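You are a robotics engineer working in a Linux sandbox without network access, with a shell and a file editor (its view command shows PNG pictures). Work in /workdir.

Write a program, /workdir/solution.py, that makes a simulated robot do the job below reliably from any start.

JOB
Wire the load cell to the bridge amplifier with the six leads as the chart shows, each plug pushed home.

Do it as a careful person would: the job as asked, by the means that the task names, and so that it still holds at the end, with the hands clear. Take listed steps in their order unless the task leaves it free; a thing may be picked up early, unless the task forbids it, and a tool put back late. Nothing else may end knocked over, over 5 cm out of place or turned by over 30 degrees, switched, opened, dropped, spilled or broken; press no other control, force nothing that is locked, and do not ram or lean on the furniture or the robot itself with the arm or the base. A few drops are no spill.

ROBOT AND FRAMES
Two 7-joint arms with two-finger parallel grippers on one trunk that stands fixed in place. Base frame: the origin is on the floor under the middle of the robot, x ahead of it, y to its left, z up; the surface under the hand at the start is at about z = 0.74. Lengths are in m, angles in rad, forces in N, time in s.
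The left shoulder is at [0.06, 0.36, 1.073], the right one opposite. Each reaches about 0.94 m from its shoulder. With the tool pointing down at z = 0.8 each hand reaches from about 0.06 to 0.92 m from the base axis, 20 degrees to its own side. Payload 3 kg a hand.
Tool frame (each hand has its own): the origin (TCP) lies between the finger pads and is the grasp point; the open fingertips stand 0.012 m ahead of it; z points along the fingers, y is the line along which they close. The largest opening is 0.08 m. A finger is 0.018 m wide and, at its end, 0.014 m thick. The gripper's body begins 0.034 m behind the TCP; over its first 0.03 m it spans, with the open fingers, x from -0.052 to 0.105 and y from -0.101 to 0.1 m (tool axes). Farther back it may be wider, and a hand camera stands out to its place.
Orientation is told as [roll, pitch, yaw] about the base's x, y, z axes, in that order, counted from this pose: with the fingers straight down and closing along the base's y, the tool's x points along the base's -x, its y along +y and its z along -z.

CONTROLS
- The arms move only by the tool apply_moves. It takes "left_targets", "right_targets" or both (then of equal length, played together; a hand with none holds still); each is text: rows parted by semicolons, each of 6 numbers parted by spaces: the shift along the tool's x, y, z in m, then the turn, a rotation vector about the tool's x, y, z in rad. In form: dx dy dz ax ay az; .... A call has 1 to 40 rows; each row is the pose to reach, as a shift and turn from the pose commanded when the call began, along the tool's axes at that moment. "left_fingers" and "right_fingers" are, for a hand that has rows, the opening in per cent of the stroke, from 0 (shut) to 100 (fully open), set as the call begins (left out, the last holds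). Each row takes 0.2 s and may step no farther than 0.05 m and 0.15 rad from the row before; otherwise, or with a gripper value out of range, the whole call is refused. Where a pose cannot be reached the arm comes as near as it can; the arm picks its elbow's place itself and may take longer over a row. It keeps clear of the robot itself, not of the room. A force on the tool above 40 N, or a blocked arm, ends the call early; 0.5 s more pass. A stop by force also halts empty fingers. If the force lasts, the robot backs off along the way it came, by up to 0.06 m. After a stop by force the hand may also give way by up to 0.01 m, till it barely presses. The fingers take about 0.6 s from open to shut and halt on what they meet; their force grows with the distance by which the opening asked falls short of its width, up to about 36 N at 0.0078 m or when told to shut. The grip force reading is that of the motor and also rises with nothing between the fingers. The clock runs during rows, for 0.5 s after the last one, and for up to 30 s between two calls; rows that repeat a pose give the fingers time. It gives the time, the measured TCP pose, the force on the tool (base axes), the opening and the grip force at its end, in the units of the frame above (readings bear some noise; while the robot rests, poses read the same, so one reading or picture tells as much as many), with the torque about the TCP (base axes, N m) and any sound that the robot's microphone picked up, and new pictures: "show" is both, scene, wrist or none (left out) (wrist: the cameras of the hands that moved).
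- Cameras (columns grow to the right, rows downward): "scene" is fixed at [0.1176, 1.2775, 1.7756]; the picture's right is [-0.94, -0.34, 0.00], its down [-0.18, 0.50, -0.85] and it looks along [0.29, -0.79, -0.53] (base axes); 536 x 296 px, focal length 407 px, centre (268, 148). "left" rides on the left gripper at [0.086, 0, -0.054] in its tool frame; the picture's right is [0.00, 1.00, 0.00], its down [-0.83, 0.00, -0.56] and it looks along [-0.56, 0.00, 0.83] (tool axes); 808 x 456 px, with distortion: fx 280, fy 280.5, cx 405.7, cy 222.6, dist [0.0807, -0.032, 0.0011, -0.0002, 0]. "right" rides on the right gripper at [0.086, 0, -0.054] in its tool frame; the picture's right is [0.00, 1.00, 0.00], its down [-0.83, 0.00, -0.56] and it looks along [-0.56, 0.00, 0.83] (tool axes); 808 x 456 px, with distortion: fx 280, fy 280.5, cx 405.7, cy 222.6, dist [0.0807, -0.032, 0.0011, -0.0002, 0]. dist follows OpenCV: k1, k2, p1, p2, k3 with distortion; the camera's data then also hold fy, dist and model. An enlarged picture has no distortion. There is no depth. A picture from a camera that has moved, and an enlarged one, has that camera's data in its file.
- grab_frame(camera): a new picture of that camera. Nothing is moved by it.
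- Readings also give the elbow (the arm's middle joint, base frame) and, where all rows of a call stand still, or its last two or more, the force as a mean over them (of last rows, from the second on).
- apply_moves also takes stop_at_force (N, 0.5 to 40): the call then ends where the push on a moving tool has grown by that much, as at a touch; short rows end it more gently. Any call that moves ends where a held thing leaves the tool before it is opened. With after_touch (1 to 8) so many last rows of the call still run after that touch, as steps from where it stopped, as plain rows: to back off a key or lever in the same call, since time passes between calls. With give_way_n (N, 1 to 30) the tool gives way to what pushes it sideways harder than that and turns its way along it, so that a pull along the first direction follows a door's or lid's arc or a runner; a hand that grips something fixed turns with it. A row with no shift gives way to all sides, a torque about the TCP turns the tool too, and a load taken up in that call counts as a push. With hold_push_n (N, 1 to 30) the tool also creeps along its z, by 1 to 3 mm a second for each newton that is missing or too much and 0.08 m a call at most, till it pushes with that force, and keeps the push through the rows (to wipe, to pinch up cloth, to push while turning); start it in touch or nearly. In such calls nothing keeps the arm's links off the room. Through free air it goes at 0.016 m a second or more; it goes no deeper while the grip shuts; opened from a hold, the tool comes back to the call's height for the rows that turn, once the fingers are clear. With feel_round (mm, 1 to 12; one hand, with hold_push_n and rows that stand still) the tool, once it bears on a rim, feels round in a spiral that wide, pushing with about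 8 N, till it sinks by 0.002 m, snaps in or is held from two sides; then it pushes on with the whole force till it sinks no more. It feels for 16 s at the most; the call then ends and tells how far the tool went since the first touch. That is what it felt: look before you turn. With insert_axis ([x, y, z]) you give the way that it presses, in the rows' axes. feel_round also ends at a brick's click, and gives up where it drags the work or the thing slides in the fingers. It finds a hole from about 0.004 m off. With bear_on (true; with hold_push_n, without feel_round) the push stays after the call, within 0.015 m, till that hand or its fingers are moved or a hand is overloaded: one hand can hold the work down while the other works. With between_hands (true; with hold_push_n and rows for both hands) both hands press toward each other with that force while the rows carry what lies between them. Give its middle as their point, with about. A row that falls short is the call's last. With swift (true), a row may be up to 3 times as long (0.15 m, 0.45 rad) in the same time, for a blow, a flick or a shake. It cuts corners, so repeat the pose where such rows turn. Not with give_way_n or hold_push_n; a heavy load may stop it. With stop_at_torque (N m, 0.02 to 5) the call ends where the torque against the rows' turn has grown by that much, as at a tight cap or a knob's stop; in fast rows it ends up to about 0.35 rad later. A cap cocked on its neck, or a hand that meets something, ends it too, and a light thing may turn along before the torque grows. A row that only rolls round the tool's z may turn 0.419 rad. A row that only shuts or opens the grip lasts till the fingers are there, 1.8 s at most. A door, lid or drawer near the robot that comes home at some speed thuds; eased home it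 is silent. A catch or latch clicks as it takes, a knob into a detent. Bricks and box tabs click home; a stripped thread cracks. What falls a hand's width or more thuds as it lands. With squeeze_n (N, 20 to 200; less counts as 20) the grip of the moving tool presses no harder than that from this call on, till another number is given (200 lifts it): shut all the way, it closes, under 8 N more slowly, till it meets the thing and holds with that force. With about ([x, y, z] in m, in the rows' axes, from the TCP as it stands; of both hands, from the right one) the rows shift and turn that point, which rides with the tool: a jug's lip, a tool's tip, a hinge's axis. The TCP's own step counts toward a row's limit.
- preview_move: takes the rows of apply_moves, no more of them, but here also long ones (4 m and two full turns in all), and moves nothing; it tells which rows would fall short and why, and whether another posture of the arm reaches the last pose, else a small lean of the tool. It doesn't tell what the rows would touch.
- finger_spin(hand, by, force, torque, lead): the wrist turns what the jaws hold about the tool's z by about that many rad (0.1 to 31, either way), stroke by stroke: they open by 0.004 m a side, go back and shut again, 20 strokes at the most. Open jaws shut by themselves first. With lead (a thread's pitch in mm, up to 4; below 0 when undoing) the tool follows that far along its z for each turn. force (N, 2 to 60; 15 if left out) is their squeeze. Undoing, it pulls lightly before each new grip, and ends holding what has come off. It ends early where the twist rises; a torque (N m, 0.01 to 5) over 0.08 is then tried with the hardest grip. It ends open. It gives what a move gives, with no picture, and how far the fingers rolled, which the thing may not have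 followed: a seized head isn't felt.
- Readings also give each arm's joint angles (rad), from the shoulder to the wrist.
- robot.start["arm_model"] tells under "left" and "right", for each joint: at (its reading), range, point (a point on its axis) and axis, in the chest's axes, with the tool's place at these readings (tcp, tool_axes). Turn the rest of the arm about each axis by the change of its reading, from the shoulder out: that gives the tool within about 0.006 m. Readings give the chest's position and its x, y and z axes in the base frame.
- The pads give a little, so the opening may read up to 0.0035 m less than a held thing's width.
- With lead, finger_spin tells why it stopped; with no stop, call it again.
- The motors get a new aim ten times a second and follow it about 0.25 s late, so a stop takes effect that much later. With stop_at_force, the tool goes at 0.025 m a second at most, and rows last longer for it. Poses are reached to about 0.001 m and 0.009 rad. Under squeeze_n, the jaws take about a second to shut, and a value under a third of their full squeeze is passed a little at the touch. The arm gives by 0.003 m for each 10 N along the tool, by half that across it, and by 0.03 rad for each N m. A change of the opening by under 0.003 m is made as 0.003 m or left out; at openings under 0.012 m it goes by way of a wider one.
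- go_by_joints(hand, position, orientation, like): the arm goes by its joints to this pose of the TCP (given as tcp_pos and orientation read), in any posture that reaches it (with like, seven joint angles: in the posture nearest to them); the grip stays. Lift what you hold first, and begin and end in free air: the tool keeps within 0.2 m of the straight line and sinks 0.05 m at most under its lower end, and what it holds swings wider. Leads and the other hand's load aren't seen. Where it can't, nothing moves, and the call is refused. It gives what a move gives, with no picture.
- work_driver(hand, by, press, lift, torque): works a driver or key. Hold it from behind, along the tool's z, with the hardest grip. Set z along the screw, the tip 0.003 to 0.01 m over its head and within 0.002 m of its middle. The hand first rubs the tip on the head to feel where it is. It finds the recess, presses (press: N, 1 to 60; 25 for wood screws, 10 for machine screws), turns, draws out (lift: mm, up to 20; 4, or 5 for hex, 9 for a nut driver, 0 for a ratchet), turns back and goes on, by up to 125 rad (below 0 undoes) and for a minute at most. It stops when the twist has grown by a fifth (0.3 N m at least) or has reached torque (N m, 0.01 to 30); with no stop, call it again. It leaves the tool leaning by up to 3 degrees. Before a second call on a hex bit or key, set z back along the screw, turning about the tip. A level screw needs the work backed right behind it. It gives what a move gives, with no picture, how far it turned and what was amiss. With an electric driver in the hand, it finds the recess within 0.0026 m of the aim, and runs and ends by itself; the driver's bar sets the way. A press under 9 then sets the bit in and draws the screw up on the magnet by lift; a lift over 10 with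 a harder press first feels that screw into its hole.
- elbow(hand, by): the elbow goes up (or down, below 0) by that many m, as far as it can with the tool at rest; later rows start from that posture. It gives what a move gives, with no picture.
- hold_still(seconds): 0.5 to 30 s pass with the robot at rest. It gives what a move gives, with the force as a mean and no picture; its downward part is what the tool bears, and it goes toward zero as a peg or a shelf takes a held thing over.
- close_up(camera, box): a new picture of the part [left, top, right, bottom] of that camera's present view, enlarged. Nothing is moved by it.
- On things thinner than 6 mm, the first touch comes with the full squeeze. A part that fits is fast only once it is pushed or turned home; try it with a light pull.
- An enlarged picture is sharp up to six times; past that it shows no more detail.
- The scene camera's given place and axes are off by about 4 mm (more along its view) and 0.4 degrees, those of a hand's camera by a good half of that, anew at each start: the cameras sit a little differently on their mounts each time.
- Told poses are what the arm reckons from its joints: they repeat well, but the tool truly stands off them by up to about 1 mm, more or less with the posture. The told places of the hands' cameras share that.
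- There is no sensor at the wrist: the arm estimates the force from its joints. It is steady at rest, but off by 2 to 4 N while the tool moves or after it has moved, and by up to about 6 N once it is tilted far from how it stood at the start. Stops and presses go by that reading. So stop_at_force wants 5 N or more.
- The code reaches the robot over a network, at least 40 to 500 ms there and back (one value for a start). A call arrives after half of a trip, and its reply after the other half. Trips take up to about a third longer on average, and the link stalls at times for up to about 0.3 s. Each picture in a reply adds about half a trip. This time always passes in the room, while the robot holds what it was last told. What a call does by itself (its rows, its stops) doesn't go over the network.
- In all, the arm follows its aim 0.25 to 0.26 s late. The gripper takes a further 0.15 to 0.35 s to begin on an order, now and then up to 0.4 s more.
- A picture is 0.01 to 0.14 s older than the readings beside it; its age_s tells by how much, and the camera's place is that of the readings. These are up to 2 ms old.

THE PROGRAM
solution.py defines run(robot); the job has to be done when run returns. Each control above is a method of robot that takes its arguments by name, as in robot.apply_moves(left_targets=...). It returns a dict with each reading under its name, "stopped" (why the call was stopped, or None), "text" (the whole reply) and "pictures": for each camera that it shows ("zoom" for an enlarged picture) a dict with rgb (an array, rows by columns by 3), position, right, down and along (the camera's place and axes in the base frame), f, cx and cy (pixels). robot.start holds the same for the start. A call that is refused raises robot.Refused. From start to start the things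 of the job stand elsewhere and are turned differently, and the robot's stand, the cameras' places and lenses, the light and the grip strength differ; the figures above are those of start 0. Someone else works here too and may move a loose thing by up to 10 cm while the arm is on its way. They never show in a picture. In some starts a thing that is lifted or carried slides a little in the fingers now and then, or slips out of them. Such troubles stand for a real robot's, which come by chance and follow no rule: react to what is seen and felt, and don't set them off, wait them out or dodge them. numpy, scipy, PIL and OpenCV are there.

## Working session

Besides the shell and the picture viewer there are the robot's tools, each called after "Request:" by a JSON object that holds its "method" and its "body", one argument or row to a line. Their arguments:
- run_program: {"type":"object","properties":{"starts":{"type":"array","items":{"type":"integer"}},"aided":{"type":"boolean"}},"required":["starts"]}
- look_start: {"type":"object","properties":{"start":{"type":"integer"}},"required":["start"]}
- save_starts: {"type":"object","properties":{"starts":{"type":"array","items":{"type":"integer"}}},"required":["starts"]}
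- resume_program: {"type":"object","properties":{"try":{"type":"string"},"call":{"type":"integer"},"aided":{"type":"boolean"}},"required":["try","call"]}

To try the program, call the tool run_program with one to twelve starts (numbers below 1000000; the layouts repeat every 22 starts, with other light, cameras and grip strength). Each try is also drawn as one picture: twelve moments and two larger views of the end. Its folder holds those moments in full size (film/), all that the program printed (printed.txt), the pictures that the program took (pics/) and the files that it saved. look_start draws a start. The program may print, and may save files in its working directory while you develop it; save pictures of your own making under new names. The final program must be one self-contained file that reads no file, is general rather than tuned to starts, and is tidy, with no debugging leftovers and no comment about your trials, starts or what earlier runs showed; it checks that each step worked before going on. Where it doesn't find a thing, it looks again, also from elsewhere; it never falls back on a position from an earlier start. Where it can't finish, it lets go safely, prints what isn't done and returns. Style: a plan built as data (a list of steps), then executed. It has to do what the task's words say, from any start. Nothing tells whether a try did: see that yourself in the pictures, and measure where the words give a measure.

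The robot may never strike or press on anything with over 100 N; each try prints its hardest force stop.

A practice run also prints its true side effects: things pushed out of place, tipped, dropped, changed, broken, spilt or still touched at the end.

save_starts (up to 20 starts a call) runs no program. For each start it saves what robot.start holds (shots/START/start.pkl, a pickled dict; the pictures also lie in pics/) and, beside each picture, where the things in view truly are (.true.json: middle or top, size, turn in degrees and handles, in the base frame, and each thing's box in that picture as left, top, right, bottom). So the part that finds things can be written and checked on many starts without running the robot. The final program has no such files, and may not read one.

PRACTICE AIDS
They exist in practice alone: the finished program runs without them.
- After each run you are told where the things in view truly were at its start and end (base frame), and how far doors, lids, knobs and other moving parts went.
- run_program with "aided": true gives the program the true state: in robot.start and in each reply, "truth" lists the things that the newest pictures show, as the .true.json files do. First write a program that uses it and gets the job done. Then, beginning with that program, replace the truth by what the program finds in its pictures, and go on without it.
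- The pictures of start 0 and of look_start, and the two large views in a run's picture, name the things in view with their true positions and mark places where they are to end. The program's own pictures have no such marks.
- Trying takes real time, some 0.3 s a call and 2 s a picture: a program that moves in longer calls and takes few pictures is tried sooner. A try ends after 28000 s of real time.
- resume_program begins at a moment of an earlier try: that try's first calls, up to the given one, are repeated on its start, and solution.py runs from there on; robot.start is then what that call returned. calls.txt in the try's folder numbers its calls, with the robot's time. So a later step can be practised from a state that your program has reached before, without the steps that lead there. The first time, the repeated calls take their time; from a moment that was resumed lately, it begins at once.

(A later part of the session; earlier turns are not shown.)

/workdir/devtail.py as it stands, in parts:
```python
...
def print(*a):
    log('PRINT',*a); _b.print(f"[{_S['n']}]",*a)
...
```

```bash
cd /workdir && cat src/40_leads.py src/50_hands.py
```

```text
# ---------------------------------------------------------------- leads on the bench

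# Brightness, red over green and blue over green of each lead, as logarithms of its ratio to the mat.
TINTS = {"red": (-0.45, 1.1, 0.0), "blue": (-0.5, -0.3, 0.58), "green": (-0.45, -0.6, -0.43),
         "white": (0.45, 0.13, 0.06), "yellow": (-0.2, 0.3, -1.05), "black": (-1.0, 0.11, 0.05)}


@dataclass
class Plug:
    """A plug lying on the bench: the middle of its body and the heading of its pin."""
    colour: str
    centre: np.ndarray
    yaw: float
    score: float

    def at(self, ahead):
        return self.centre + ahead * heading(self.yaw)


def distinct(plugs):
    """The plugs from the plainest on, without those that were found twice."""
    kept = []
    for plug in sorted(plugs, key=lambda plug: -plug.score):
        if all(min(np.linalg.norm(plug.centre - other.at(d)) for d in (-0.02, -0.01, 0, 0.01)) > 0.009 for other in kept):
            kept.append(plug)
    return kept


def colour_shares(rgb, mat):
    """For each lead, how much of its colour (0 to 1) the pixels have."""
    ratio = np.log(rgb + 4) - np.log(mat + 4)
    weight = np.array([0.5, 1.0, 1.0], np.float32)
    tint = np.stack([ratio.mean(-1), ratio[..., 0] - ratio[..., 1], ratio[..., 2] - ratio[..., 1]], -1) * weight
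    known = np.array(list(TINTS.values()), np.float32) * weight
    length = np.linalg.norm(known, axis=1)
    along = tint @ (known.T / length)
    across = np.sqrt(((tint ** 2).sum(-1, keepdims=True) - along ** 2).clip(0))
    share = np.where((along == along.max(-1, keepdims=True)) & (across < 0.7 * along + 0.05), along / length, 0)
    shares = dict(zip(TINTS, np.moveaxis(share, -1, 0)))
    shares["black"] = (shares["black"] - 0.25) / 0.65
    return {colour: np.ascontiguousarray(share.clip(0, 1), np.float32) for colour, share in shares.items()}


class Plan:
    """A picture redrawn as a plan of a part of the bench, split into the colours of the leads."""

    def __init__(self, picture, centre, reach, step):
        self.eye, self.step = picture.position, step
        self.origin = np.asarray(centre[:2]) - reach
        counts = np.round(np.broadcast_to(2 * np.asarray(reach) / step, 2)).astype(int)
        x, y = (self.origin[i] + step * np.arange(counts[i]) for i in (0, 1))
        self.grid = np.stack(np.broadcast_arrays(x[:, None], y[None, :], BENCH + PLUG_RADIUS), -1)
        self.rgb = picture.sample(self.grid)
        self.seen = picture.sample(self.grid, (1 - picture.hidden).astype(np.float32)) > 0.99
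        self.slant = np.linalg.norm(self.grid[..., :2] - self.eye[:2], axis=-1) / (self.eye[2] - BENCH)
        self.seen &= self.slant < 1.6
        mat, bulky = self.background()
        self.seen &= ~bulky
        self.shares = {colour: share * self.seen for colour, share in colour_shares(self.rgb, mat).items()}

    def background(self):
        """The colour that the bare mat has all over the plan, and where things bulkier than a lead cover it."""
        stride = max(1, round(0.003 / self.step))
        size = self.rgb.shape[1::-1]
        coarse = cv2.resize(self.rgb, None, fx=1 / stride, fy=1 / stride, interpolation=cv2.INTER_AREA)
        seen = cv2.resize(self.seen.astype(np.float32), coarse.shape[1::-1], interpolation=cv2.INTER_AREA) > 0.99
        ratio = np.log(coarse + 4) - np.log(np.median(coarse[seen], axis=0) + 4 if seen.any() else 1)
        bare = seen & (np.ptp(ratio, axis=-1) < 0.09) & (abs(ratio.mean(-1)) < 0.7)
        nearest = ndimage.distance_transform_edt(~bare, return_distances=False, return_indices=True)
        smooth = cv2.medianBlur(coarse[tuple(nearest)].astype(np.uint8), 15).astype(np.float32)
        bulky = cv2.morphologyEx((~bare).astype(np.uint8), cv2.MORPH_OPEN, cv2.getStructuringElement(cv2.MORPH_ELLIPSE, (13, 13)))
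        return cv2.resize(smooth, size), cv2.resize(bulky, size) > 0

    def sample(self, layer, points):
        cells = (np.asarray(points)[..., :2] - self.origin) / self.step
        return ndimage.map_coordinates(layer, np.moveaxis(cells, -1, 0), order=1, output=np.float32)

    def outline_score(self, colour, poses):
        """How well the outline of a plug's body fits the colour at each pose (x, y, yaw)."""
        poses = np.atleast_2d(poses)
        ahead = np.stack([np.cos(poses[:, 2]), np.sin(poses[:, 2])], -1)[:, None]
        aside = ahead[..., ::-1] * [-1, 1]
        lean = (poses[:, None, :2] - self.eye[:2]) / (self.eye[2] - BENCH - PLUG_RADIUS)
        lean_ahead, lean_aside = ((lean * axis).sum(-1, keepdims=True) for axis in (ahead, aside))
        stretch = np.hypot(1, lean_aside)
        flank = PLUG_RADIUS * (stretch * aside + lean_ahead * lean_aside / stretch * ahead)
        run = np.linspace(-0.4, 0.4, 9)[:, None] * BODY * ahead
        arc = np.linspace(-0.8, 0.8, 4)[:, None]
        cap = BODY / 2 * ahead + PLUG_RADIUS * (np.sin(arc) * aside + np.cos(arc) * np.sign(lean_ahead) * lean)
        edge = np.concatenate([run + flank, run - flank, cap, -cap[:, [0, 3, 0, 3]]], 1) + poses[:, None, :2]
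        out = np.concatenate([np.repeat(way, n, 1) for way, n in ((aside, 9), (-aside, 9), (ahead, 4), (-ahead, 4))], 1)
        gaps = np.array([0.6, 1.3])[:, None, None, None] * (0.001 + self.step)
        contrast = self.sample(self.shares[colour], edge - gaps * out) - self.sample(self.shares[colour], edge + gaps * out)
        contrast = contrast.mean(0)
        sides = np.stack([contrast[:, :9].mean(1), contrast[:, 9:18].mean(1)])
        return 0.35 * sides.min(0) + 0.35 * sides.mean(0) + 0.3 * contrast[:, 18:].mean(1)

    def tail(self, colour, centre, yaw):
        """How plainly a sleeve and a cord leave the body towards `yaw`."""
        run = np.linspace(0.004, 0.034, 16)[:, None, None]
        bend = np.linspace(-12, 12, 25)[:, None] * run ** 2
        points = centre + (BODY / 2 + run) * heading(yaw) + bend * heading(yaw + np.pi / 2)
        return self.sample(self.shares[colour], points).mean(0).max()

    def plugs(self, colour):
        """The plugs of this colour that the plan shows, the plainest first."""
        size = round(0.010 / self.step) | 1
        around = np.stack(np.meshgrid(np.linspace(-0.009, 0.009, 7), [-0.002, 0, 0.002],
                                      np.arange(0, 2 * np.pi, rad(10))), -1).reshape(-1, 3)
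        ahead, aside, yaw = around.T
        around = np.stack([ahead * np.cos(yaw) - aside * np.sin(yaw), ahead * np.sin(yaw) + aside * np.cos(yaw), yaw], -1)
        nudges = np.stack(np.meshgrid(*[[-1, 0, 1]] * 3), -1).reshape(-1, 3) * [0.001, 0.001, 0.06]
        found = []
        for row, column in peaks(cv2.blur(self.shares[colour], (size, size)), 0.4, 2 * size + 1)[:40]:
            poses = around + self.grid[row, column] * [1, 1, 0]
            for scale in (1, 1, 0.5, 0.5, 0.25, 0.25, 0.12):
                scores = self.outline_score(colour, poses)
                (x, y, yaw), score = poses[scores.argmax()], scores.max()
                poses = np.array([x, y, yaw]) + scale * nudges
            centre = np.array([x, y, BENCH + PLUG_RADIUS])
            before, behind = self.tail(colour, centre, yaw), self.tail(colour, centre, yaw + np.pi)
            if score > 0.25 and max(before, behind) > 0.15:
                found.append(Plug(colour, centre, wrap(yaw + np.pi * (before > behind)), score))
        return distinct(found)


class Survey:
    """What several plans of the whole bench show together."""

    def __init__(self, plans):
        self.plans, self.grid, self.step, self.sample = plans, plans[0].grid, plans[0].step, plans[0].sample
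        best = np.argmin([np.where(plan.seen, plan.slant, np.inf) for plan in plans], 0)
        self.seen = np.any([plan.seen for plan in plans], 0)
        self.shares = {colour: np.choose(best, [plan.shares[colour] for plan in plans]) for colour in COLOURS}

    def plugs(self, colour):
        return distinct([plug for plan in self.plans for plug in plan.plugs(colour)])

    def clutter(self, but=None):
        return np.max([share for colour, share in self.shares.items() if colour != but], 0)

    def cord(self, colour):
        """Points along a lead's cord, and the cord's heading at each."""
        share = cv2.GaussianBlur(self.shares[colour], (0, 0), 0.002 / self.step)
        dx, dy = np.gradient(share)
        (dxx, dxy), dyy = np.gradient(dx), np.gradient(dy, axis=1)
        cells = np.argwhere((share > 0.15) & (share > 0.93 * cv2.dilate(share, np.ones((3, 3), np.uint8))))
        _, picked = np.unique(cells // round(0.007 / self.step), axis=0, return_index=True)
        cells = tuple(cells[picked].T)
        return self.grid[cells], 0.5 * np.arctan2(2 * dxy[cells], dxx[cells] - dyy[cells])


def along_cord(start, points):
    """The way from `start` to each point by short hops between points."""
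    chain = np.r_[[start], points]
    hops = np.linalg.norm(chain[:, None] - chain[None], axis=-1)
    return shortest_path(np.where(hops < 0.022, hops, 0), indices=0)[1:]


# ---------------------------------------------------------------- the robot

SIDE = {"left": 1, "right": -1}
OTHER = {"left": "right", "right": "left"}


class Setback(Exception):
    """A step did not work out, and may be tried again."""


def pose(place, yaw=0.0, tilt=0.0, roll=0.0):
    return np.array([*place, yaw, tilt, roll], float)


def shifted(start, shift):
    return start + np.r_[shift, 0, 0, 0]


def camera_pose(place, yaw, tilt):
    """The tool's pose that brings its camera to a place."""
    return pose(place - attitude(yaw, tilt) @ CAMERA_MOUNT, yaw, tilt)


class Hands:
    """Moves and pictures. A pose is x, y, z, yaw, tilt and roll; the yaw counts the wrist's whole turn."""

    def __init__(self, robot):
        self.robot, self.reply, self.heard = robot, robot.start, ""
        chest = np.array(robot.start["chest position"])
        self.shoulder = {hand: chest + robot.start["arm_model"][hand]["point"][0] for hand in HANDS}
        self.mount = {hand: mount_error(robot.start["pictures"][hand], self.opening(hand)) for hand in HANDS}

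    def opening(self, hand):
        return self.reply[hand + "_grip_width"]

    def force(self, hand):
        return np.array(self.reply[hand + "_wrist_force"])

    def bearing(self, hand, place):
        return np.arctan2(*(place[:2] - self.shoulder[hand][:2])[::-1])

    def pose(self, hand):
        place = np.array(self.reply[hand + "_tcp_pos"])
        tilt, roll, yaw = Rotation.from_euler("xyz", self.reply[hand + "_orientation"]).as_euler("yxz")
        wrist = self.bearing(hand, place) + SIDE[hand] * self.reply[hand + "_joint angles"][6]
        return pose(place, wrist + wrap(yaw - wrist), -tilt, roll)

    def unwound(self, hand, target):
        """The same pose with its yaw counted from the middle of the wrist's range."""
        middle = self.bearing(hand, target) - SIDE[hand] * rad(45)
        return pose(target[:3], middle + wrap(target[3] - middle), *target[4:])

    def slack(self, hand, target):
        """How far the arm is from being stretched out at this pose."""
        axis = attitude(*target[3:])[:, 2]
        arm = target[:3] - 0.207 * axis - self.shoulder[hand]
        return 0.7194 - np.hypot(np.linalg.norm(np.cross(arm, axis)) - 0.088, arm @ axis)

    @staticmethod
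    def rows(start, poses):
        axes = attitude(*start[3:])
        steps = [np.r_[(p[:3] - start[:3]) @ axes, Rotation.from_matrix(axes.T @ attitude(*p[3:])).as_rotvec()] for p in poses]
        return "; ".join(" ".join(f"{value:.5f}" for value in step) for step in steps)

    @staticmethod
    def path(start, waypoints, speed):
        poses = []
        for first, last in zip([start, *waypoints], waypoints):
            count = max(np.linalg.norm(last[:3] - first[:3]) / (0.2 * speed), np.linalg.norm(last[3:] - first[3:]) / 0.13, 1)
            poses.extend(np.linspace(first, last, int(np.ceil(count)) + 1)[1:])
        return poses

    def call(self, control, **arguments):
        self.reply = getattr(self.robot, control)(**arguments)
        self.heard += "".join(line for line in self.reply["text"].splitlines() if line.startswith("heard"))

    def move_both(self, routes, speed=0.22, opening=None, **options):
        """Take each hand through its waypoints; tells whether nothing stopped them."""
        starts = {hand: self.pose(hand) for hand in routes}
        paths = {hand: self.path(starts[hand], route or [starts[hand]], speed) for hand, route in routes.items()}
        count = max(map(len, paths.values()))
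        for first in range(0, count, 40):
            for hand, path in paths.items():
                poses = (path + [path[-1]] * (count - len(path)))[first:first + 40]
                options[hand + "_targets"] = self.rows(starts[hand], poses)
                starts[hand] = poses[-1]
                if opening is not None:
                    options[hand + "_fingers"] = 100 * opening / STROKE
            self.call("apply_moves", **options)
            if self.reply["stopped"]:
                return False
        return True

    def move(self, hand, *waypoints, **options):
        return self.move_both({hand: waypoints}, **options)

    def picture(self, hand, around=None):
        """A picture by this hand's camera, enlarged to the points `around` if there are any."""
        if around is None:
            data = self.robot.grab_frame(camera=hand)["pictures"][hand]
        else:
            data = self.robot.close_up(camera=hand, box=self.frame(hand, around))["pictures"]["zoom"]
        place, axes = self.pose(hand)[:3], attitude(*self.pose(hand)[3:])
        picture = Picture(data, self.mount[hand], axes)
        for side in (1, -1):
            finger = np.r_[corners([-0.01, -0.001, -0.006], [0.01, 0.016, 0.012]), corners([-0.012, 0, -0.04], [0.012, 0.028, -0.02])]
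            picture.hide(place + (finger + [0, self.opening(hand) / 2, 0]) * [1, side, 1] @ axes.T)
        return picture

    def frame(self, hand, points):
        """The box round these points in the present view of a hand's camera."""
        place, axes = self.pose(hand)[:3], attitude(*self.pose(hand)[3:])
        right, down, along = CAMERA_AXES @ axes.T
        view = Picture({**self.robot.start["pictures"][hand], "position": place + axes @ CAMERA_MOUNT,
                        "right": right, "down": down, "along": along})
        pixels = view.pixels(points)
        pixels = pixels[pixels[:, 0] > -9e3].clip(0, view.size - 1)
        return [int(value) for value in (*pixels.min(0), *pixels.max(0))]
```

```bash
cd /workdir && cat src/60_grips.py src/70_job.py
```

```text
# ---------------------------------------------------------------- where the hand can take hold

TILT = rad(25)              # leans the gripper's body away from the panels
GRIP_BEHIND = 0.006         # from the middle of a plug's body back to the tool's origin
GRIP_HEIGHT = 0.0098        # from a gripped plug's axis up to the tool's origin
TRAVEL = BENCH + 0.17       # height at which a hand clears the instruments


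def cloud(low, high):
    axes = [np.linspace(a, b, int((b - a) / 0.012) + 2) for a, b in zip(low, high)]
    return np.stack(np.meshgrid(*axes), -1).reshape(-1, 3)


# Fingers, slide rail, body, connector and camera of a hand, in its tool frame.
HAND = np.concatenate([cloud([-0.01, -0.04, -0.034], [0.01, 0.04, 0.0]), cloud([-0.02, -0.1, -0.05], [0.02, 0.1, -0.034]),
                       cloud([-0.03, -0.103, -0.12], [0.03, 0.103, -0.06]), cloud([-0.052, -0.03, -0.12], [-0.03, 0.03, -0.043]),
                       cloud([0.075, -0.016, -0.08], [0.105, 0.016, -0.046])])


@dataclass
class Grip:
    """A way to take hold of a lead: `tail` is the length of cord from there to the plug that is meant."""
    hand: str
    pose: np.ndarray
    opening: float
    plug: Plug
    cost: float
    tail: float = 0.0
    backward: bool = False


def lowest(tilt):
    """Height of the tool's origin with the fingertips just off the bench."""
    return BENCH + 0.012 * np.cos(tilt) + 0.009 * abs(np.sin(tilt)) + 0.0012


def plug_pose(plug, backward=False, tilt=TILT):
    place = plug.centre if backward else plug.at(-GRIP_BEHIND)
    return pose([*place[:2], lowest(tilt)], plug.yaw + np.pi * backward, tilt)


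def socket_pose(box, index, gap):
    """The tool's pose with a well gripped plug's body `gap` short of the panel."""
    return pose(box.sockets()[index] - (gap + BODY / 2 + GRIP_BEHIND) * box.inward + GRIP_HEIGHT * UP, box.yaw, TILT)


def finger_ground(target, inner, opening):
    """The patches of bench on which the fingers come down and close."""
    ahead, aside = np.meshgrid(np.linspace(-0.010, 0.011, 12), np.linspace(inner, opening / 2 + 0.016, 10))
    aside = np.array([aside, -aside])
    return target[:3] + ahead[..., None] * heading(target[3]) + aside[..., None] * heading(target[3] + np.pi / 2)


class Planner:
    """Chooses grips and free spots from a survey."""

    def __init__(self, hands, boxes, survey, bench):
        self.hands, self.boxes, self.survey, self.bench = hands, boxes, survey, bench
        self.clutter = survey.clutter()
        self.off_boxes = np.min([box.distance(survey.grid) for box in boxes.values()], 0)
        behind = survey.grid[..., 0] > min(box.middle[0] for box in boxes.values()) + 0.05
        self.off_others = ndimage.distance_transform_edt(bench | ~behind | (self.off_boxes < 0.04)) * survey.step

    def room(self, target):
        """The least gap between a hand at this pose and the things that stand on the bench."""
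        points = target[:3] + HAND @ attitude(*target[3:]).T
        inside = points.clip(self.survey.grid[0, 0], self.survey.grid[-2, -2])
        return min(self.survey.sample(self.off_others, inside).min() - 0.008, *(box.distance(points).min() for box in self.boxes.values()))

    def strain(self, hand, target):
        """From 0 for an easy pose of the arm to 1 and more for one that it cannot be trusted to reach."""
        twist = abs(wrap(target[3] - self.hands.bearing(hand, target) + SIDE[hand] * rad(45)))
        return max((0.09 - self.hands.slack(hand, target)) / 0.08, (twist - rad(115)) / rad(40), 0)

    def plug_grips(self, plug, backward=False):
        grips = []
        for tilt in (TILT, 0.0) if backward else (TILT,):
            target = plug_pose(plug, backward, tilt)
            litter = (self.survey.sample(self.clutter, finger_ground(target, 0.0105, 0.02)) > 0.35).mean()
            if self.room(target) > 0.004:
                grips += [Grip(hand, self.hands.unwound(hand, target), 0.02, plug,
                               self.strain(hand, target) + 30 * litter + backward, backward=backward)
                          for hand in HANDS if self.strain(hand, target) < 1]
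        return grips

    def cord_grips(self, plug):
        points, yaws = self.survey.cord(plug.colour)
        others, grips = self.survey.clutter(but=plug.colour), []
        for point, yaw, tail in zip(points, yaws, along_cord(plug.centre, points)):
            if not 0.04 < tail < 0.33:
                continue
            for skew, opening in ((0, 0.016), (rad(35), 0.028), (rad(-35), 0.028)):
                for turn in (0, np.pi):
                    target = pose([*point[:2], lowest(rad(10))], yaw + skew + turn, rad(10))
                    litter = ((self.survey.sample(others, finger_ground(target, 0, opening)) > 0.35).mean()
                              + (self.survey.sample(self.clutter, finger_ground(target, opening / 2, opening)) > 0.35).mean())
                    if self.room(target) > 0.005:
                        grips += [Grip(hand, self.hands.unwound(hand, target), opening, plug,
                                       1.5 + self.strain(hand, target) + 30 * litter + 5 * tail + abs(skew) / 2, tail)
                                  for hand in HANDS if self.strain(hand, target) < 1]
        return grips

    def free_spot(self, colour, near, within):
        """A bare place for a plug of this lead that both hands reach, at most `within` from `near`."""
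        grid = self.survey.grid
        bare = self.bench & (cv2.blur(self.survey.clutter(but=colour), (3, 3)) < 0.25)
        space = ndimage.distance_transform_edt(bare) * self.survey.step
        away = np.linalg.norm(grid[..., :2] - near[:2], axis=-1)
        stretch = np.max([np.linalg.norm(grid[..., :2] - shoulder[:2], axis=-1) for shoulder in self.hands.shoulder.values()], 0)
        score = (space.clip(0, 0.07) - 0.03 * away - 3 * (away - within).clip(0) - 0.3 * (stretch - 0.68).clip(0)
                 - (0.19 - self.off_boxes).clip(0) - (0.45 - grid[..., 0]).clip(0))
        return grid[np.unravel_index(score.argmax(), score.shape)]


# ---------------------------------------------------------------- the job

# Places (x, y to the hand's own side, z) and tilts from which the hands' cameras survey the bench.
LOOKOUTS = [((0.58, 0.23, 1.15), rad(-20)), ((0.47, 0.27, 1.12), rad(-25)), ((0.64, 0.34, 1.08), rad(-10))]


class Job:
    def __init__(self, robot):
        self.hands = Hands(robot)
        self.boxes = {}
        self.bench = None
        self.seated = set()

    def socket(self, colour, name):
        """Index of the socket that the chart gives a lead on this instrument."""
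        cell, _, amplifier = CHART[COLOURS.index(colour)]
        return LABELS[name].index(cell if name == "cell" else amplifier)

    def open_ends(self, colour):
        return [name for name in LABELS if (colour, name) not in self.seated]

    # ---- moving

    def route(self, hand, target):
        """Waypoints that bring a hand to a pose over everything on the bench."""
        start = self.hands.pose(hand)
        return [shifted(end, max(TRAVEL - end[2], 0) * UP) for end in (start, target)] + [target]

    def travel(self, targets, **options):
        if not self.hands.move_both({hand: self.route(hand, target) for hand, target in targets.items()}, **options):
            raise Setback("a move was stopped: " + self.hands.reply["stopped"])
        for hand, target in targets.items():
            miss = self.hands.pose(hand) - target
            if np.linalg.norm(miss[:3]) > 0.01 or abs(miss[3:]).max() > 0.06:
                raise Setback(f"the {hand} arm fell short")

    def stand(self, place, tilt):
        self.travel({hand: camera_pose(np.multiply(place, [1, SIDE[hand], 1]), 0, tilt) for hand in HANDS}, opening=STROKE)

    # ---- looking

    def picture(self, hand, around=None):
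        picture = self.hands.picture(hand, around)
        for box in self.boxes.values():
            for low, high in box.blocks():
                picture.hide(box.world(corners(low - 0.001, high + 0.001)))
        return picture

    def find_instruments(self):
        for place in ((0.52, 0.17, 0.93), (0.48, 0.22, 0.95), (0.56, 0.15, 0.92)):
            self.stand(place, TILT)
            pictures = [self.hands.picture(hand) for hand in HANDS]
            for name, picture in zip(LABELS, pictures):
                rough = find_box(picture, name) or self.boxes.get(name)
                box = rough and fit_box(rough, [picture])
                if box:
                    self.boxes[name] = box
            if len(self.boxes) == len(LABELS):
                return
        raise Setback("the instruments were not found")

    def plans(self, lookout):
        self.stand(*lookout)
        return [Plan(self.picture(hand), (0.62, 0.0), (0.36, 0.72), 0.0015) for hand in HANDS]

    def map_bench(self):
        self.bench = Survey([plan for lookout in LOOKOUTS[::-1] for plan in self.plans(lookout)]).seen

    def loose_plugs(self, survey, colour):
        plugs = [plug for plug in survey.plugs(colour) if plug.score > 0.33]
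        for name, box in self.boxes.items():
            if (colour, name) in self.seated:
                body = box.sockets()[self.socket(colour, name)] - BODY / 2 * box.inward
                shadows = [plan.eye + (body - plan.eye) * (plan.eye[2] - BENCH) / (plan.eye[2] - body[2]) for plan in survey.plans]
                plugs = [plug for plug in plugs if np.linalg.norm(shadows - plug.centre, axis=1).min() > 0.018]
        return plugs[:len(self.open_ends(colour))]

    def find_lead(self, colour):
        """Survey the bench, from more and more places, till the lead's loose plugs are seen."""
        plans, wanted = [], len(self.open_ends(colour))
        for lookout in LOOKOUTS:
            plans += self.plans(lookout)
            survey = Survey(plans)
            plugs = self.loose_plugs(survey, colour)
            if len(plugs) == wanted and plugs[-1].score > 0.47:
                break
        if not plugs:
            raise Setback(f"no loose {colour} plug is in sight")
        return Planner(self.hands, self.boxes, survey, self.bench), plugs

    # ---- taking hold and letting go

    def aim(self, grip):
        """The grip's pose, corrected by a close look from over it."""
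        middle = grip.pose[:3] * [1, 1, 0] + BENCH * UP
        plan = Plan(self.picture(grip.hand, middle + corners([-0.06, -0.06, 0], [0.06, 0.06, 0])), middle, 0.06, 0.0005)
        if grip.tail:
            points, _ = Survey([plan]).cord(grip.plug.colour)
            aside = heading(grip.pose[3] + np.pi / 2)
            near = points[(abs((points - middle) @ heading(grip.pose[3])) < 0.007) & (abs((points - middle) @ aside) < 0.012)]
            if len(near):
                return shifted(grip.pose, np.median((near - middle) @ aside) * aside)
        else:
            for plug in plan.plugs(grip.plug.colour):
                if np.linalg.norm(plug.centre - grip.plug.centre) < 0.012 and abs(wrap(plug.yaw - grip.plug.yaw)) < rad(20):
                    return self.hands.unwound(grip.hand, plug_pose(plug, grip.backward, grip.pose[4]))
        raise Setback(f"the {grip.plug.colour} lead is not where it was seen")

    def take(self, grip):
        hands, hand = self.hands, grip.hand
        self.travel({hand: shifted(grip.pose, 0.125 * UP + 0.015 * heading(grip.pose[3]))}, opening=grip.opening)
        target = self.aim(grip)
        hands.move(hand, shifted(target, 0.09 * UP), shifted(target, 0.012 * UP), speed=0.1)
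        hands.move(hand, target, speed=0.015, stop_at_force=6)
        hands.move(hand, opening=0)
        least, most = (0.001, 0.0055) if grip.tail else (0.009, 0.0125)
        if not least < hands.opening(hand) < most:
            hands.move(hand, opening=grip.opening)
            raise Setback(f"the fingers did not close on the {grip.plug.colour} lead alone")

    def let_go(self, hand):
        self.hands.move(hand, opening=0.02)
        self.hands.move(hand, shifted(self.hands.pose(hand), 0.04 * UP), speed=0.08)

    def lay_aside(self, planner, grip):
        """Bring the plug of the held lead to a free spot and let go."""
        hands, hand, colour = self.hands, grip.hand, grip.plug.colour
        anchors = [self.boxes[name].sockets()[self.socket(colour, name)] for name in LABELS if (colour, name) in self.seated]
        hang = grip.tail + 0.05 if grip.tail else 0.0
        leash = np.sqrt(max((CORD_LENGTH - 0.04 - grip.tail) ** 2 - max(hang - SOCKET_HEIGHT, 0.13) ** 2, 0.01))
        spot = planner.free_spot(colour, *((anchors[0], leash) if anchors else (grip.plug.centre, 1.0)))
        start = hands.pose(hand)
        yaw = start[3] if grip.tail else np.pi * grip.backward
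        over = hands.unwound(hand, pose([*spot[:2], max(TRAVEL, BENCH + hang)], yaw, start[4]))
        down = pose([*spot[:2], lowest(over[4]) + 0.001], *over[3:])
        if grip.tail:
            ways = [shifted(down, 0.8 * grip.tail * heading(over[3] + turn) + 0.01 * UP) for turn in rad([90, -90, 45, -45, 135, -135])]
            down = next((way for way in ways if planner.room(way) > 0.01 and planner.strain(hand, way) < 1
                         and all(np.linalg.norm(way[:3] - anchor) < CORD_LENGTH - grip.tail for anchor in anchors)), down)
        log("lay aside", spot, down)
        hands.move(hand, shifted(start, (over[2] - start[2]) * UP), over, speed=0.12)
        hands.move(hand, shifted(down, 0.02 * UP), speed=0.1)
        hands.move(hand, down, speed=0.02, stop_at_force=6)
        self.let_go(hand)

    # ---- plugging in

    def insert(self, hand, colour, name):
        hands, index = self.hands, self.socket(colour, name)
        self.travel({hand: shifted(socket_pose(self.boxes[name], index, PIN + 0.025), 0.04 * UP)}, speed=0.15)
        box = fit_box(self.boxes[name], [hands.picture(hand)])
        if not box:
            raise Setback(f"the {name} is not where it was seen")
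        log("box", box.middle - self.boxes[name].middle, np.degrees(box.yaw - self.boxes[name].yaw))
        self.boxes[name] = box
        hands.move(hand, shifted(socket_pose(box, index, PIN + 0.008), 0.02 * UP), socket_pose(box, index, PIN + 0.006), speed=0.05)
        here = hands.pose(hand)
        hands.picture(hand, here[:3] + corners([0, -0.03, -0.015], [0, 0.03, 0.03]) @ attitude(*here[3:]).T)
        hands.heard, rest = "", hands.force(hand)
        for gap in (0.008, 0.002, 0, -0.001, -0.002, -0.003, -0.004):
            hands.move(hand, socket_pose(box, index, gap), speed=0.008, stop_at_force=12)
            log("  push", gap, (socket_pose(box, index, 0) - hands.pose(hand))[:3], hands.force(hand) - rest, hands.heard, hands.reply["stopped"])
            if "snap" in hands.heard:
                self.seated.add((colour, name))
                return self.let_go(hand)
            if (rest - hands.force(hand)) @ box.inward > 13 or hands.reply["stopped"]:
                break
        hands.move(hand, socket_pose(box, index, PIN + 0.012), speed=0.02)
        raise Setback(f"the {colour} plug did not go home")

    def connect(self, colour):
        """Plug in both ends of a lead."""
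        for _ in range(7):
            ends = self.open_ends(colour)
            if not ends:
                return
            planner, plugs = self.find_lead(colour)
            grips = [[grip for grip in planner.plug_grips(plug) if grip.cost < 2] for plug in plugs]
            options = [(grip.cost + strain, grip, name) for grip in sum(grips, []) for name in ends
                       for strain in [planner.strain(grip.hand, socket_pose(self.boxes[name], self.socket(colour, name), 0))] if strain < 1]
            log(colour, plugs, [len(g) for g in grips])
            if options and all(grips):
                _, grip, name = min(options, key=lambda option: option[0])
                log("direct", name, grip)
                self.take(grip)
                try:
                    self.insert(grip.hand, colour, name)
                except Setback:
                    self.lay_aside(planner, grip)
                    raise
            else:
                plug = plugs[int(np.argmin([len(found) for found in grips]))]
                ways = planner.plug_grips(plug) + planner.plug_grips(plug, backward=True) + planner.cord_grips(plug)
                if not ways:
                    raise Setback(f"no hand can get at the {colour} lead")
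                grip = min(ways, key=lambda way: way.cost)
                log("relocate", grip)
                self.take(grip)
                self.lay_aside(planner, grip)
        raise Setback(f"the {colour} lead did not come to lie handy")


def run(robot):
    job = Job(robot)
    plan = [(job.find_instruments,), (job.map_bench,)]
    plan += [(job.connect, colour) for colour in ("green", "white", "red", "blue", "yellow", "black")]
    for step, *arguments in plan:
        for _ in range(3):
            try:
                step(*arguments)
                break
            except Setback as setback:
                print(setback)
    print(len(job.seated), "seated")
```

```bash
cd /workdir && cat dev.py devres.py devtail.py mk.sh ov.py mont.py; ls runs; cat runs/015_start2/log.txt | cut -c1-220 | head -150
```

```text
import glob,pickle,json,time,sys
exec(compile(''.join(open(f).read() for f in sorted(glob.glob('/workdir/src/*.py'))),'/workdir/build.py','exec'))
open('/workdir/build.py','w').write(''.join(open(f).read() for f in sorted(glob.glob('/workdir/src/*.py'))))
np.set_printoptions(precision=4,suppress=True,linewidth=200)
def L(f): return pickle.load(open(f,'rb'))
def P(f,cal=False):
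    d=L(f)
    if 'error' in d: return Picture(d,d['error'],d['tool'])
    return Picture(d,mount_error(d,0.08),tool_pose(d)[1]) if cal else Picture(d)
def show(ims,cols,name='a'):
    ims=[np.clip(i,0,255).astype('u1') for i in ims]
    while len(ims)%cols: ims.append(ims[0]*0)
    cv2.imwrite(f'/workdir/view/{name}.png',np.vstack([np.hstack(ims[i:i+cols]) for i in range(0,len(ims),cols)])[:,:,::-1])
def Q(f):
    d=L(f);p=Picture.__new__(Picture);p.__dict__.update(d);p.rgb=cv2.imdecode(d['rgb'],1).astype('f4');p.hidden=cv2.imdecode(d['hidden'],0)
    p.boxes={k:Box(**v) for k,v in d['boxes'].items()};p.file=f;return p
def log(*a): print(*a)
Plug.__repr__=lambda p:f"<{p.colour} {p.centre[0]:.3f},{p.centre[1]:.3f} {np.degrees(p.yaw):.0f}d s{p.score:.2f}>"
def revive(robot,folder,call):
    """dev: rebuild the Job of an earlier try from its newest picture before that call"""
    import glob,pickle,json,re
    f=[g for g in sorted(glob.glob(f'/workdir/runs/{folder}/p0*.pk')+glob.glob(f'/workdir/runs/{folder}/p1*.pk')) if int(g.split('/')[-1][1:5])<=call+1][-1]
    d=pickle.load(open(f,'rb'))
    s0=pickle.load(open('/workdir/shots/0/start.pkl','rb'))
    pics={}
    for h in HANDS:
        pics[h]=json.load(open(f'/workdir/runs/{folder}/pics/000_{h}.json'));pics[h]['rgb']=cv2.imread(f'/workdir/runs/{folder}/pics/000_{h}.png')[:,:,::-1]
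    now=robot.start if 'left_tcp_pos' in robot.start else robot.hold_still(seconds=0.5)
    robot.start={**s0,'pictures':pics}
    _S['n']=call
    job=Job(robot);job.hands.reply=now
    job.boxes={k:Box(**v) for k,v in d['boxes'].items()};job.seated=set(d['seated'])
    return job


import time as _time, pickle as _pickle, builtins as _b
np.set_printoptions(precision=4, suppress=True, linewidth=200, legacy='1.25')
_T0=_time.time(); _S={'n':0,'t':0,'pics':0}; _F=open('log.txt','w')
def log(*a):
    _b.print(f"[{_S['n']} {_S['t']:.0f}s]",*[round(float(v),4) if isinstance(v,(float,np.floating)) else v for v in a],file=_F,flush=True)
def print(*a):
    log('PRINT',*a); _b.print(f"[{_S['n']}]",*a)
Plug.__repr__=lambda p:f"<{p.colour} {p.centre[0]:.3f},{p.centre[1]:.3f} {np.degrees(p.yaw):.0f}d s{p.score:.2f}>"
Grip.__repr__=lambda g:f"<{g.hand} {g.pose[0]:.3f},{g.pose[1]:.3f} {np.degrees(g.pose[3]):.0f}d/{np.degrees(g.pose[4]):.0f} cost {g.cost:.2f} tail {g.tail:.2f} {'back' if g.backward else ''}>"
class _Proxy:
    def __init__(s,r): s.r=r; s.start=r.start; s.Refused=r.Refused
    def __getattr__(s,k):
        f=getattr(s.r,k)
        def g(**kw):
            o=f(**kw); _S['n']+=1; _S['t']=o.get('time',_S['t']); _S['last']=o
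            h=[l for l in o['text'].splitlines() if l.startswith('heard')]
            if o.get('stopped') or (h and 'snap' not in h[0]): log('   !',o.get('stopped'),h)
            return o
        return g
_picture=Hands.picture
def _pic(s,hand,around=None):
    p=_picture(s,hand,around); d=dict(p.__dict__); d['rgb']=cv2.imencode('.png',d['rgb'].astype('u1'))[1]; d['hidden']=cv2.imencode('.png',d['hidden'])[1]
    d.update(hand=hand,pose=s.pose(hand),opening=s.opening(hand),truth=_S['last'].get('truth'),boxes={k:dict(v.__dict__) for k,v in _S['job'].boxes.items()},seated=set(_S['job'].seated))
    import sys; fr=sys._getframe(1)
    while fr.f_code.co_name in ('picture','<listcomp>','<dictcomp>'): fr=fr.f_back
    _pickle.dump(d,open(f"p{_S['n']:04d}_{fr.f_code.co_name}_{hand[0]}{'' if around is None else 'z'}.pk",'wb'))
    return p
Hands.picture=_pic
_init=Job.__init__
def _ji(s,r): _S['job']=s; _init(s,r)
Job.__init__=_ji
_run=run
def run(robot):
    try: _run(_Proxy(robot))
    finally: log('real',_time.time()-_T0,'cpu',_time.process_time())
#!/bin/sh
# dev build: src + optional experiment + logging tail
cd /workdir; cat src/*.py $1 devtail.py > solution.py; python -m py_compile solution.py
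from dev import *
def mosaic(i,res=0.0015):
    X,Y=np.meshgrid(np.arange(0.98,0.30,-res),np.arange(0.60,-0.68,-res),indexing='ij')
    G=np.stack([X,Y,X*0+0.745],-1)
    a=P(f'sv/{i}/topl.pkl').sample(G);b=P(f'sv/{i}/topr.pkl').sample(G)
    m=np.where((Y>0)[...,None],a,b).astype('u1').copy()
    cv2.putText(m,str(i),(5,25),0,0.9,(255,0,255),2)
    return m
ids=list(map(int,sys.argv[2:]))
show([mosaic(i) for i in ids],2,sys.argv[1])
import sys,pickle,cv2,numpy as np,os
# usage: mont.py out cols scale files...   (pictures of the hand cameras are turned upright)
out,cols,scale=sys.argv[1],int(sys.argv[2]),float(sys.argv[3])
ims=[]
for f in sys.argv[4:]:
    im=pickle.load(open(f,'rb'))['rgb'][:,:,::-1] if f.endswith('pkl') else cv2.imdecode(pickle.load(open(f,'rb'))['rgb'],1)[:,:,::-1] if f.endswith('pk') else cv2.imread(f)
    if 'scene' not in f and 'film' not in f and 'view/' not in f: im=im[::-1,::-1]
    k=min(808/im.shape[1],456/im.shape[0])*scale
    im=cv2.resize(im,None,fx=k,fy=k,interpolation=cv2.INTER_AREA if k<1 else cv2.INTER_CUBIC)
    c=np.zeros((int(456*scale)+1,int(808*scale)+1,3),'u1');c[:im.shape[0],:im.shape[1]]=im
    cv2.putText(c,os.path.basename(f)[:-4],(5,18),0,0.55,(255,0,255),2);ims.append(c)
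while len(ims)%cols: ims.append(ims[0]*0)
cv2.imwrite('/workdir/view/'+out+'.png',np.vstack([np.hstack(ims[i:i+cols]) for i in range(0,len(ims),cols)]))
003_start2
004_start2
005_start2
006_start0
006_start21
006_start3
007_start0
007_start3
007_start5
008_start0
008_start21
009_start0
009_start1
009_start10
009_start2
009_start3
009_start4
009_start5
009_start6
009_start7
009_start8
009_start9
010_start11
010_start12
010_start13
010_start14
010_start15
010_start16
010_start17
010_start18
010_start19
010_start20
010_start21
011_start0
011_start11
011_start13
011_start21
012_start11
012_start21
013_start2
014_start2
015_start2
016_start2
017_start2
018_start2
019_start2
020_start2
021_start2
[15 13s] green [<green 0.618,0.049 100d s0.72>, <green 0.664,0.055 101d s0.72>] [1, 0]
[15 13s] relocate <right 0.680,-0.188 24d/10 cost 2.74 tail 0.25 >
[20 22s] lay aside [ 0.5795 -0.051   0.746 ] [0.4995 0.131  0.7656 0.414  0.176  0.    ]
[28 38s] green [<green 0.608,-0.049 -70d s0.73>, <green 0.540,-0.049 -32d s0.72>] [2, 2]
[28 38s] direct cell <left 0.606,-0.043 -70d/25 cost 0.00 tail 0.00 >
[35 53s] box [0.0003 0.0005 0.0004] -0.0057
[38 58s]   push 0.008 [0.0103 0.0005 0.0005] [-8.8 -0.9  1.8]  None
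[39 60s]    ! stopped in row 6 (left hand): the force on the tool changed by as much as was asked; the commanded pose now lies on the row's line, as far along as the tool got []
[39 60s]   push 0.002 [0.0056 0.0004 0.0002] [-3.2  0.  -0.1]  stopped in row 6 (left hand): the force on the tool changed by as much as was asked; the commanded pose now lies on the row's line, as far along as the tool 
[40 62s] lay aside [ 0.4505 -0.2535  0.746 ] [ 0.4505 -0.2535  0.7569  0.      0.443   0.    ]
[45 74s] PRINT the green plug did not go home
[48 78s] green [<green 0.459,-0.257 -63d s0.79>, <green 0.540,-0.057 22d s0.70>] [2, 2]
[48 78s] direct cell <left 0.457,-0.252 -63d/25 cost 0.00 tail 0.00 >
[55 94s] box [0.0002 0.0001 0.    ] 0.0182
[58 99s]   push 0.008 [0.009  0.0007 0.0001] [-6.5 -2.   1.8]  None
[59 101s]   push 0.002 [0.0065 0.0008 0.0002] [-17.6  -0.7   3.5]  None
[60 102s] lay aside [ 0.563  -0.0795  0.746 ] [ 0.563  -0.0795  0.7569  0.      0.438   0.    ]
[63 110s]    ! stopped in row 5 (left hand): the force on the tool changed by as much as was asked; the commanded pose now lies on the row's line, as far along as the tool got []
[65 113s] PRINT the green plug did not go home
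[74 122s] green [<green 0.502,-0.069 174d s0.45>, <green 0.568,-0.083 -21d s0.45>] [0, 0]
[74 122s] relocate <left 0.440,-0.080 -0d/10 cost 1.82 tail 0.06 >
[79 134s] lay aside [ 0.4505 -0.2535  0.746 ] [ 0.4507 -0.2028  0.7655 -0.0045  0.167   0.    ]
[87 148s] green [<green 0.515,-0.284 -86d s0.77>, <green 0.557,-0.086 37d s0.71>] [0, 2]
[87 148s] relocate <left 0.502,-0.226 -51d/10 cost 1.80 tail 0.06 >
[92 158s] lay aside [ 0.4505 -0.255   0.746 ] [ 0.488  -0.2248  0.7656 -0.892   0.176   0.    ]
[100 171s] green [<green 0.507,-0.280 -93d s0.76>, <green 0.557,-0.086 39d s0.69>] [0, 2]
[100 171s] relocate <left 0.503,-0.228 -58d/10 cost 1.77 tail 0.05 >
[105 182s] lay aside [ 0.4505 -0.2535  0.746 ] [ 0.4865 -0.2311  0.7655 -1.0133  0.169   0.    ]
[113 194s] green [<green 0.501,-0.282 -95d s0.77>, <green 0.558,-0.086 37d s0.69>] [0, 2]
[113 194s] relocate <right 0.502,-0.234 116d/10 cost 1.74 tail 0.05 >
[118 206s] lay aside [ 0.4505 -0.252   0.746 ] [ 0.4156 -0.2689  0.7656  2.0217  0.171   0.    ]
[126 220s] green [<green 0.427,-0.313 -114d s0.76>, <green 0.554,-0.088 29d s0.72>] [1, 2]
[126 220s] direct amplifier <right 0.549,-0.091 29d/25 cost 0.00 tail 0.00 >
[133 233s] box [ 0.0002 -0.      0.0001] 0.0289
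[136 238s]   push 0.008 [ 0.0101 -0.0002  0.0005] [-5.2 -0.8  0.2]  None
[137 240s]   push 0.002 [ 0.005  -0.0001  0.0002] [-13.6  -1.   -0.3]  None
[138 241s] lay aside [ 0.563 -0.072  0.746] [ 0.563  -0.072   0.7569  0.      0.44    0.    ]
[143 251s] PRINT the green plug did not go home
[146 254s] white [<white 0.664,-0.240 92d s0.84>, <white 0.618,-0.243 93d s0.84>] [0, 1]
[146 254s] relocate <right 0.667,-0.285 92d/10 cost 1.73 tail 0.05 >
[151 265s] lay aside [0.4505 0.1245 0.746 ] [0.4144 0.1234 0.7656 1.602  0.175  0.    ]
[162 284s] white [<white 0.603,-0.227 -87d s0.83>, <white 0.411,0.164 94d s0.75>] [0, 1]
[162 284s] relocate <left 0.590,-0.115 -67d/10 cost 2.07 tail 0.11 >
[167 294s] lay aside [0.4505 0.1245 0.746 ] [ 0.5345  0.1602  0.7656 -1.1686  0.182   0.    ]
[178 312s] white [<white 0.475,0.090 -171d s0.74>, <white 0.401,0.149 -173d s0.70>] [2, 2]
[178 312s] direct cell <left 0.481,0.091 -171d/25 cost 0.00 tail 0.00 >
[185 332s] box [-0.0003 -0.0001  0.0001] -0.2107
[188 337s]   push 0.008 [ 0.009   0.0004 -0.    ] [-2.8  0.   1.2]  None
[189 338s]   push 0.002 [0.0035 0.0003 0.0005] [-8.6  1.3  1.6]  None
[190 340s]   push 0 [0.0004 0.0001 0.0003] [-11.8   1.5   1.1] heard: snap None
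[195 345s] white [<white 0.703,0.121 2d s0.57>] [0]
[195 345s] relocate <left 0.635,0.120 -6d/10 cost 1.84 tail 0.07 >
[201 355s] PRINT the fingers did not close on the white lead alone
[204 358s] white [<white 0.702,0.121 3d s0.57>] [0]
[204 358s] relocate <left 0.635,0.120 -4d/10 cost 1.84 tail 0.07 >
[210 368s] PRINT the fingers did not close on the white lead alone
[213 371s] white [<white 0.703,0.120 2d s0.59>] [0]
[213 371s] relocate <left 0.635,0.120 -6d/10 cost 1.84 tail 0.07 >
[219 381s] PRINT the fingers did not close on the white lead alone
[222 384s] red [<red 0.684,0.328 99d s0.70>, <red 0.638,0.327 96d s0.62>] [0, 0]
[222 384s] relocate <left 0.684,0.328 -81d/25 cost 1.00 tail 0.00 back>
[227 396s] lay aside [0.458  0.1245 0.746 ] [ 0.458   0.1245  0.7569 -3.1416  0.433   0.    ]
[230 405s]    ! stopped in row 6 (left hand): the force on the tool changed by as much as was asked; the commanded pose now lies on the row's line, as far along as the tool got []
[235 414s] red [<red 0.457,0.112 17d s0.69>, <red 0.619,0.345 61d s0.63>] [2, 1]
[235 414s] direct cell <left 0.451,0.110 17d/25 cost 0.00 tail 0.00 >
[242 427s] box [ 0.0001 -0.0001  0.    ] 0.2591
[245 432s]    ! stopped in row 8 (left hand): the force on the tool changed by as much as was asked; the commanded pose now lies on the row's line, as far along as the tool got []
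[245 432s]   push 0.008 [0.0114 0.0006 0.    ] [-2.4 -0.2 -0.8]  stopped in row 8 (left hand): the force on the tool changed by as much as was asked; the commanded pose now lies on the row's line, as far along as the too
[246 434s] lay aside [ 0.5615 -0.0915  0.746 ] [ 0.5615 -0.0915  0.7569  0.      0.44    0.    ]
[251 445s] PRINT the red plug did not go home
[254 448s] red [<red 0.567,-0.096 33d s0.70>, <red 0.621,0.243 73d s0.70>] [0, 0]
[254 448s] relocate <left 0.571,-0.001 -47d/10 cost 2.60 tail 0.22 >
[259 458s] lay aside [ 0.5615 -0.09    0.746 ] [ 0.4332 -0.2096  0.7656 -0.8201  0.171   0.    ]
[267 473s] red [<red 0.499,-0.051 -23d s0.73>, <red 0.576,-0.109 133d s0.73>] [0, 1]
[267 473s] relocate <left 0.437,-0.052 -131d/10 cost 1.84 tail 0.07 >
[272 485s] lay aside [ 0.5615 -0.09    0.746 ] [ 0.6024 -0.1255  0.7656 -2.2852  0.173   0.    ]
[278 496s] PRINT the left arm fell short
[279 497s] PRINT the left arm fell short
[280 498s] PRINT the left arm fell short
[281 499s] PRINT the left arm fell short
[282 500s] PRINT the left arm fell short
[283 500s] PRINT the left arm fell short
[284 501s] PRINT the left arm fell short
[285 502s] PRINT the left arm fell short
[286 503s] PRINT the left arm fell short
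[287 504s] PRINT the left arm fell short
[288 505s] PRINT the left arm fell short
[288 505s] PRINT 1 seated
[288 505s] real 769.9154 cpu 23.3553
```

```bash
cd /workdir && python ov.py a 1 2 4 6 8 10 && python - <<'E'
import cv2
print(cv2.imread('/workdir/view/a.png').shape)
E
```

```text
(1362, 1708, 3)
```

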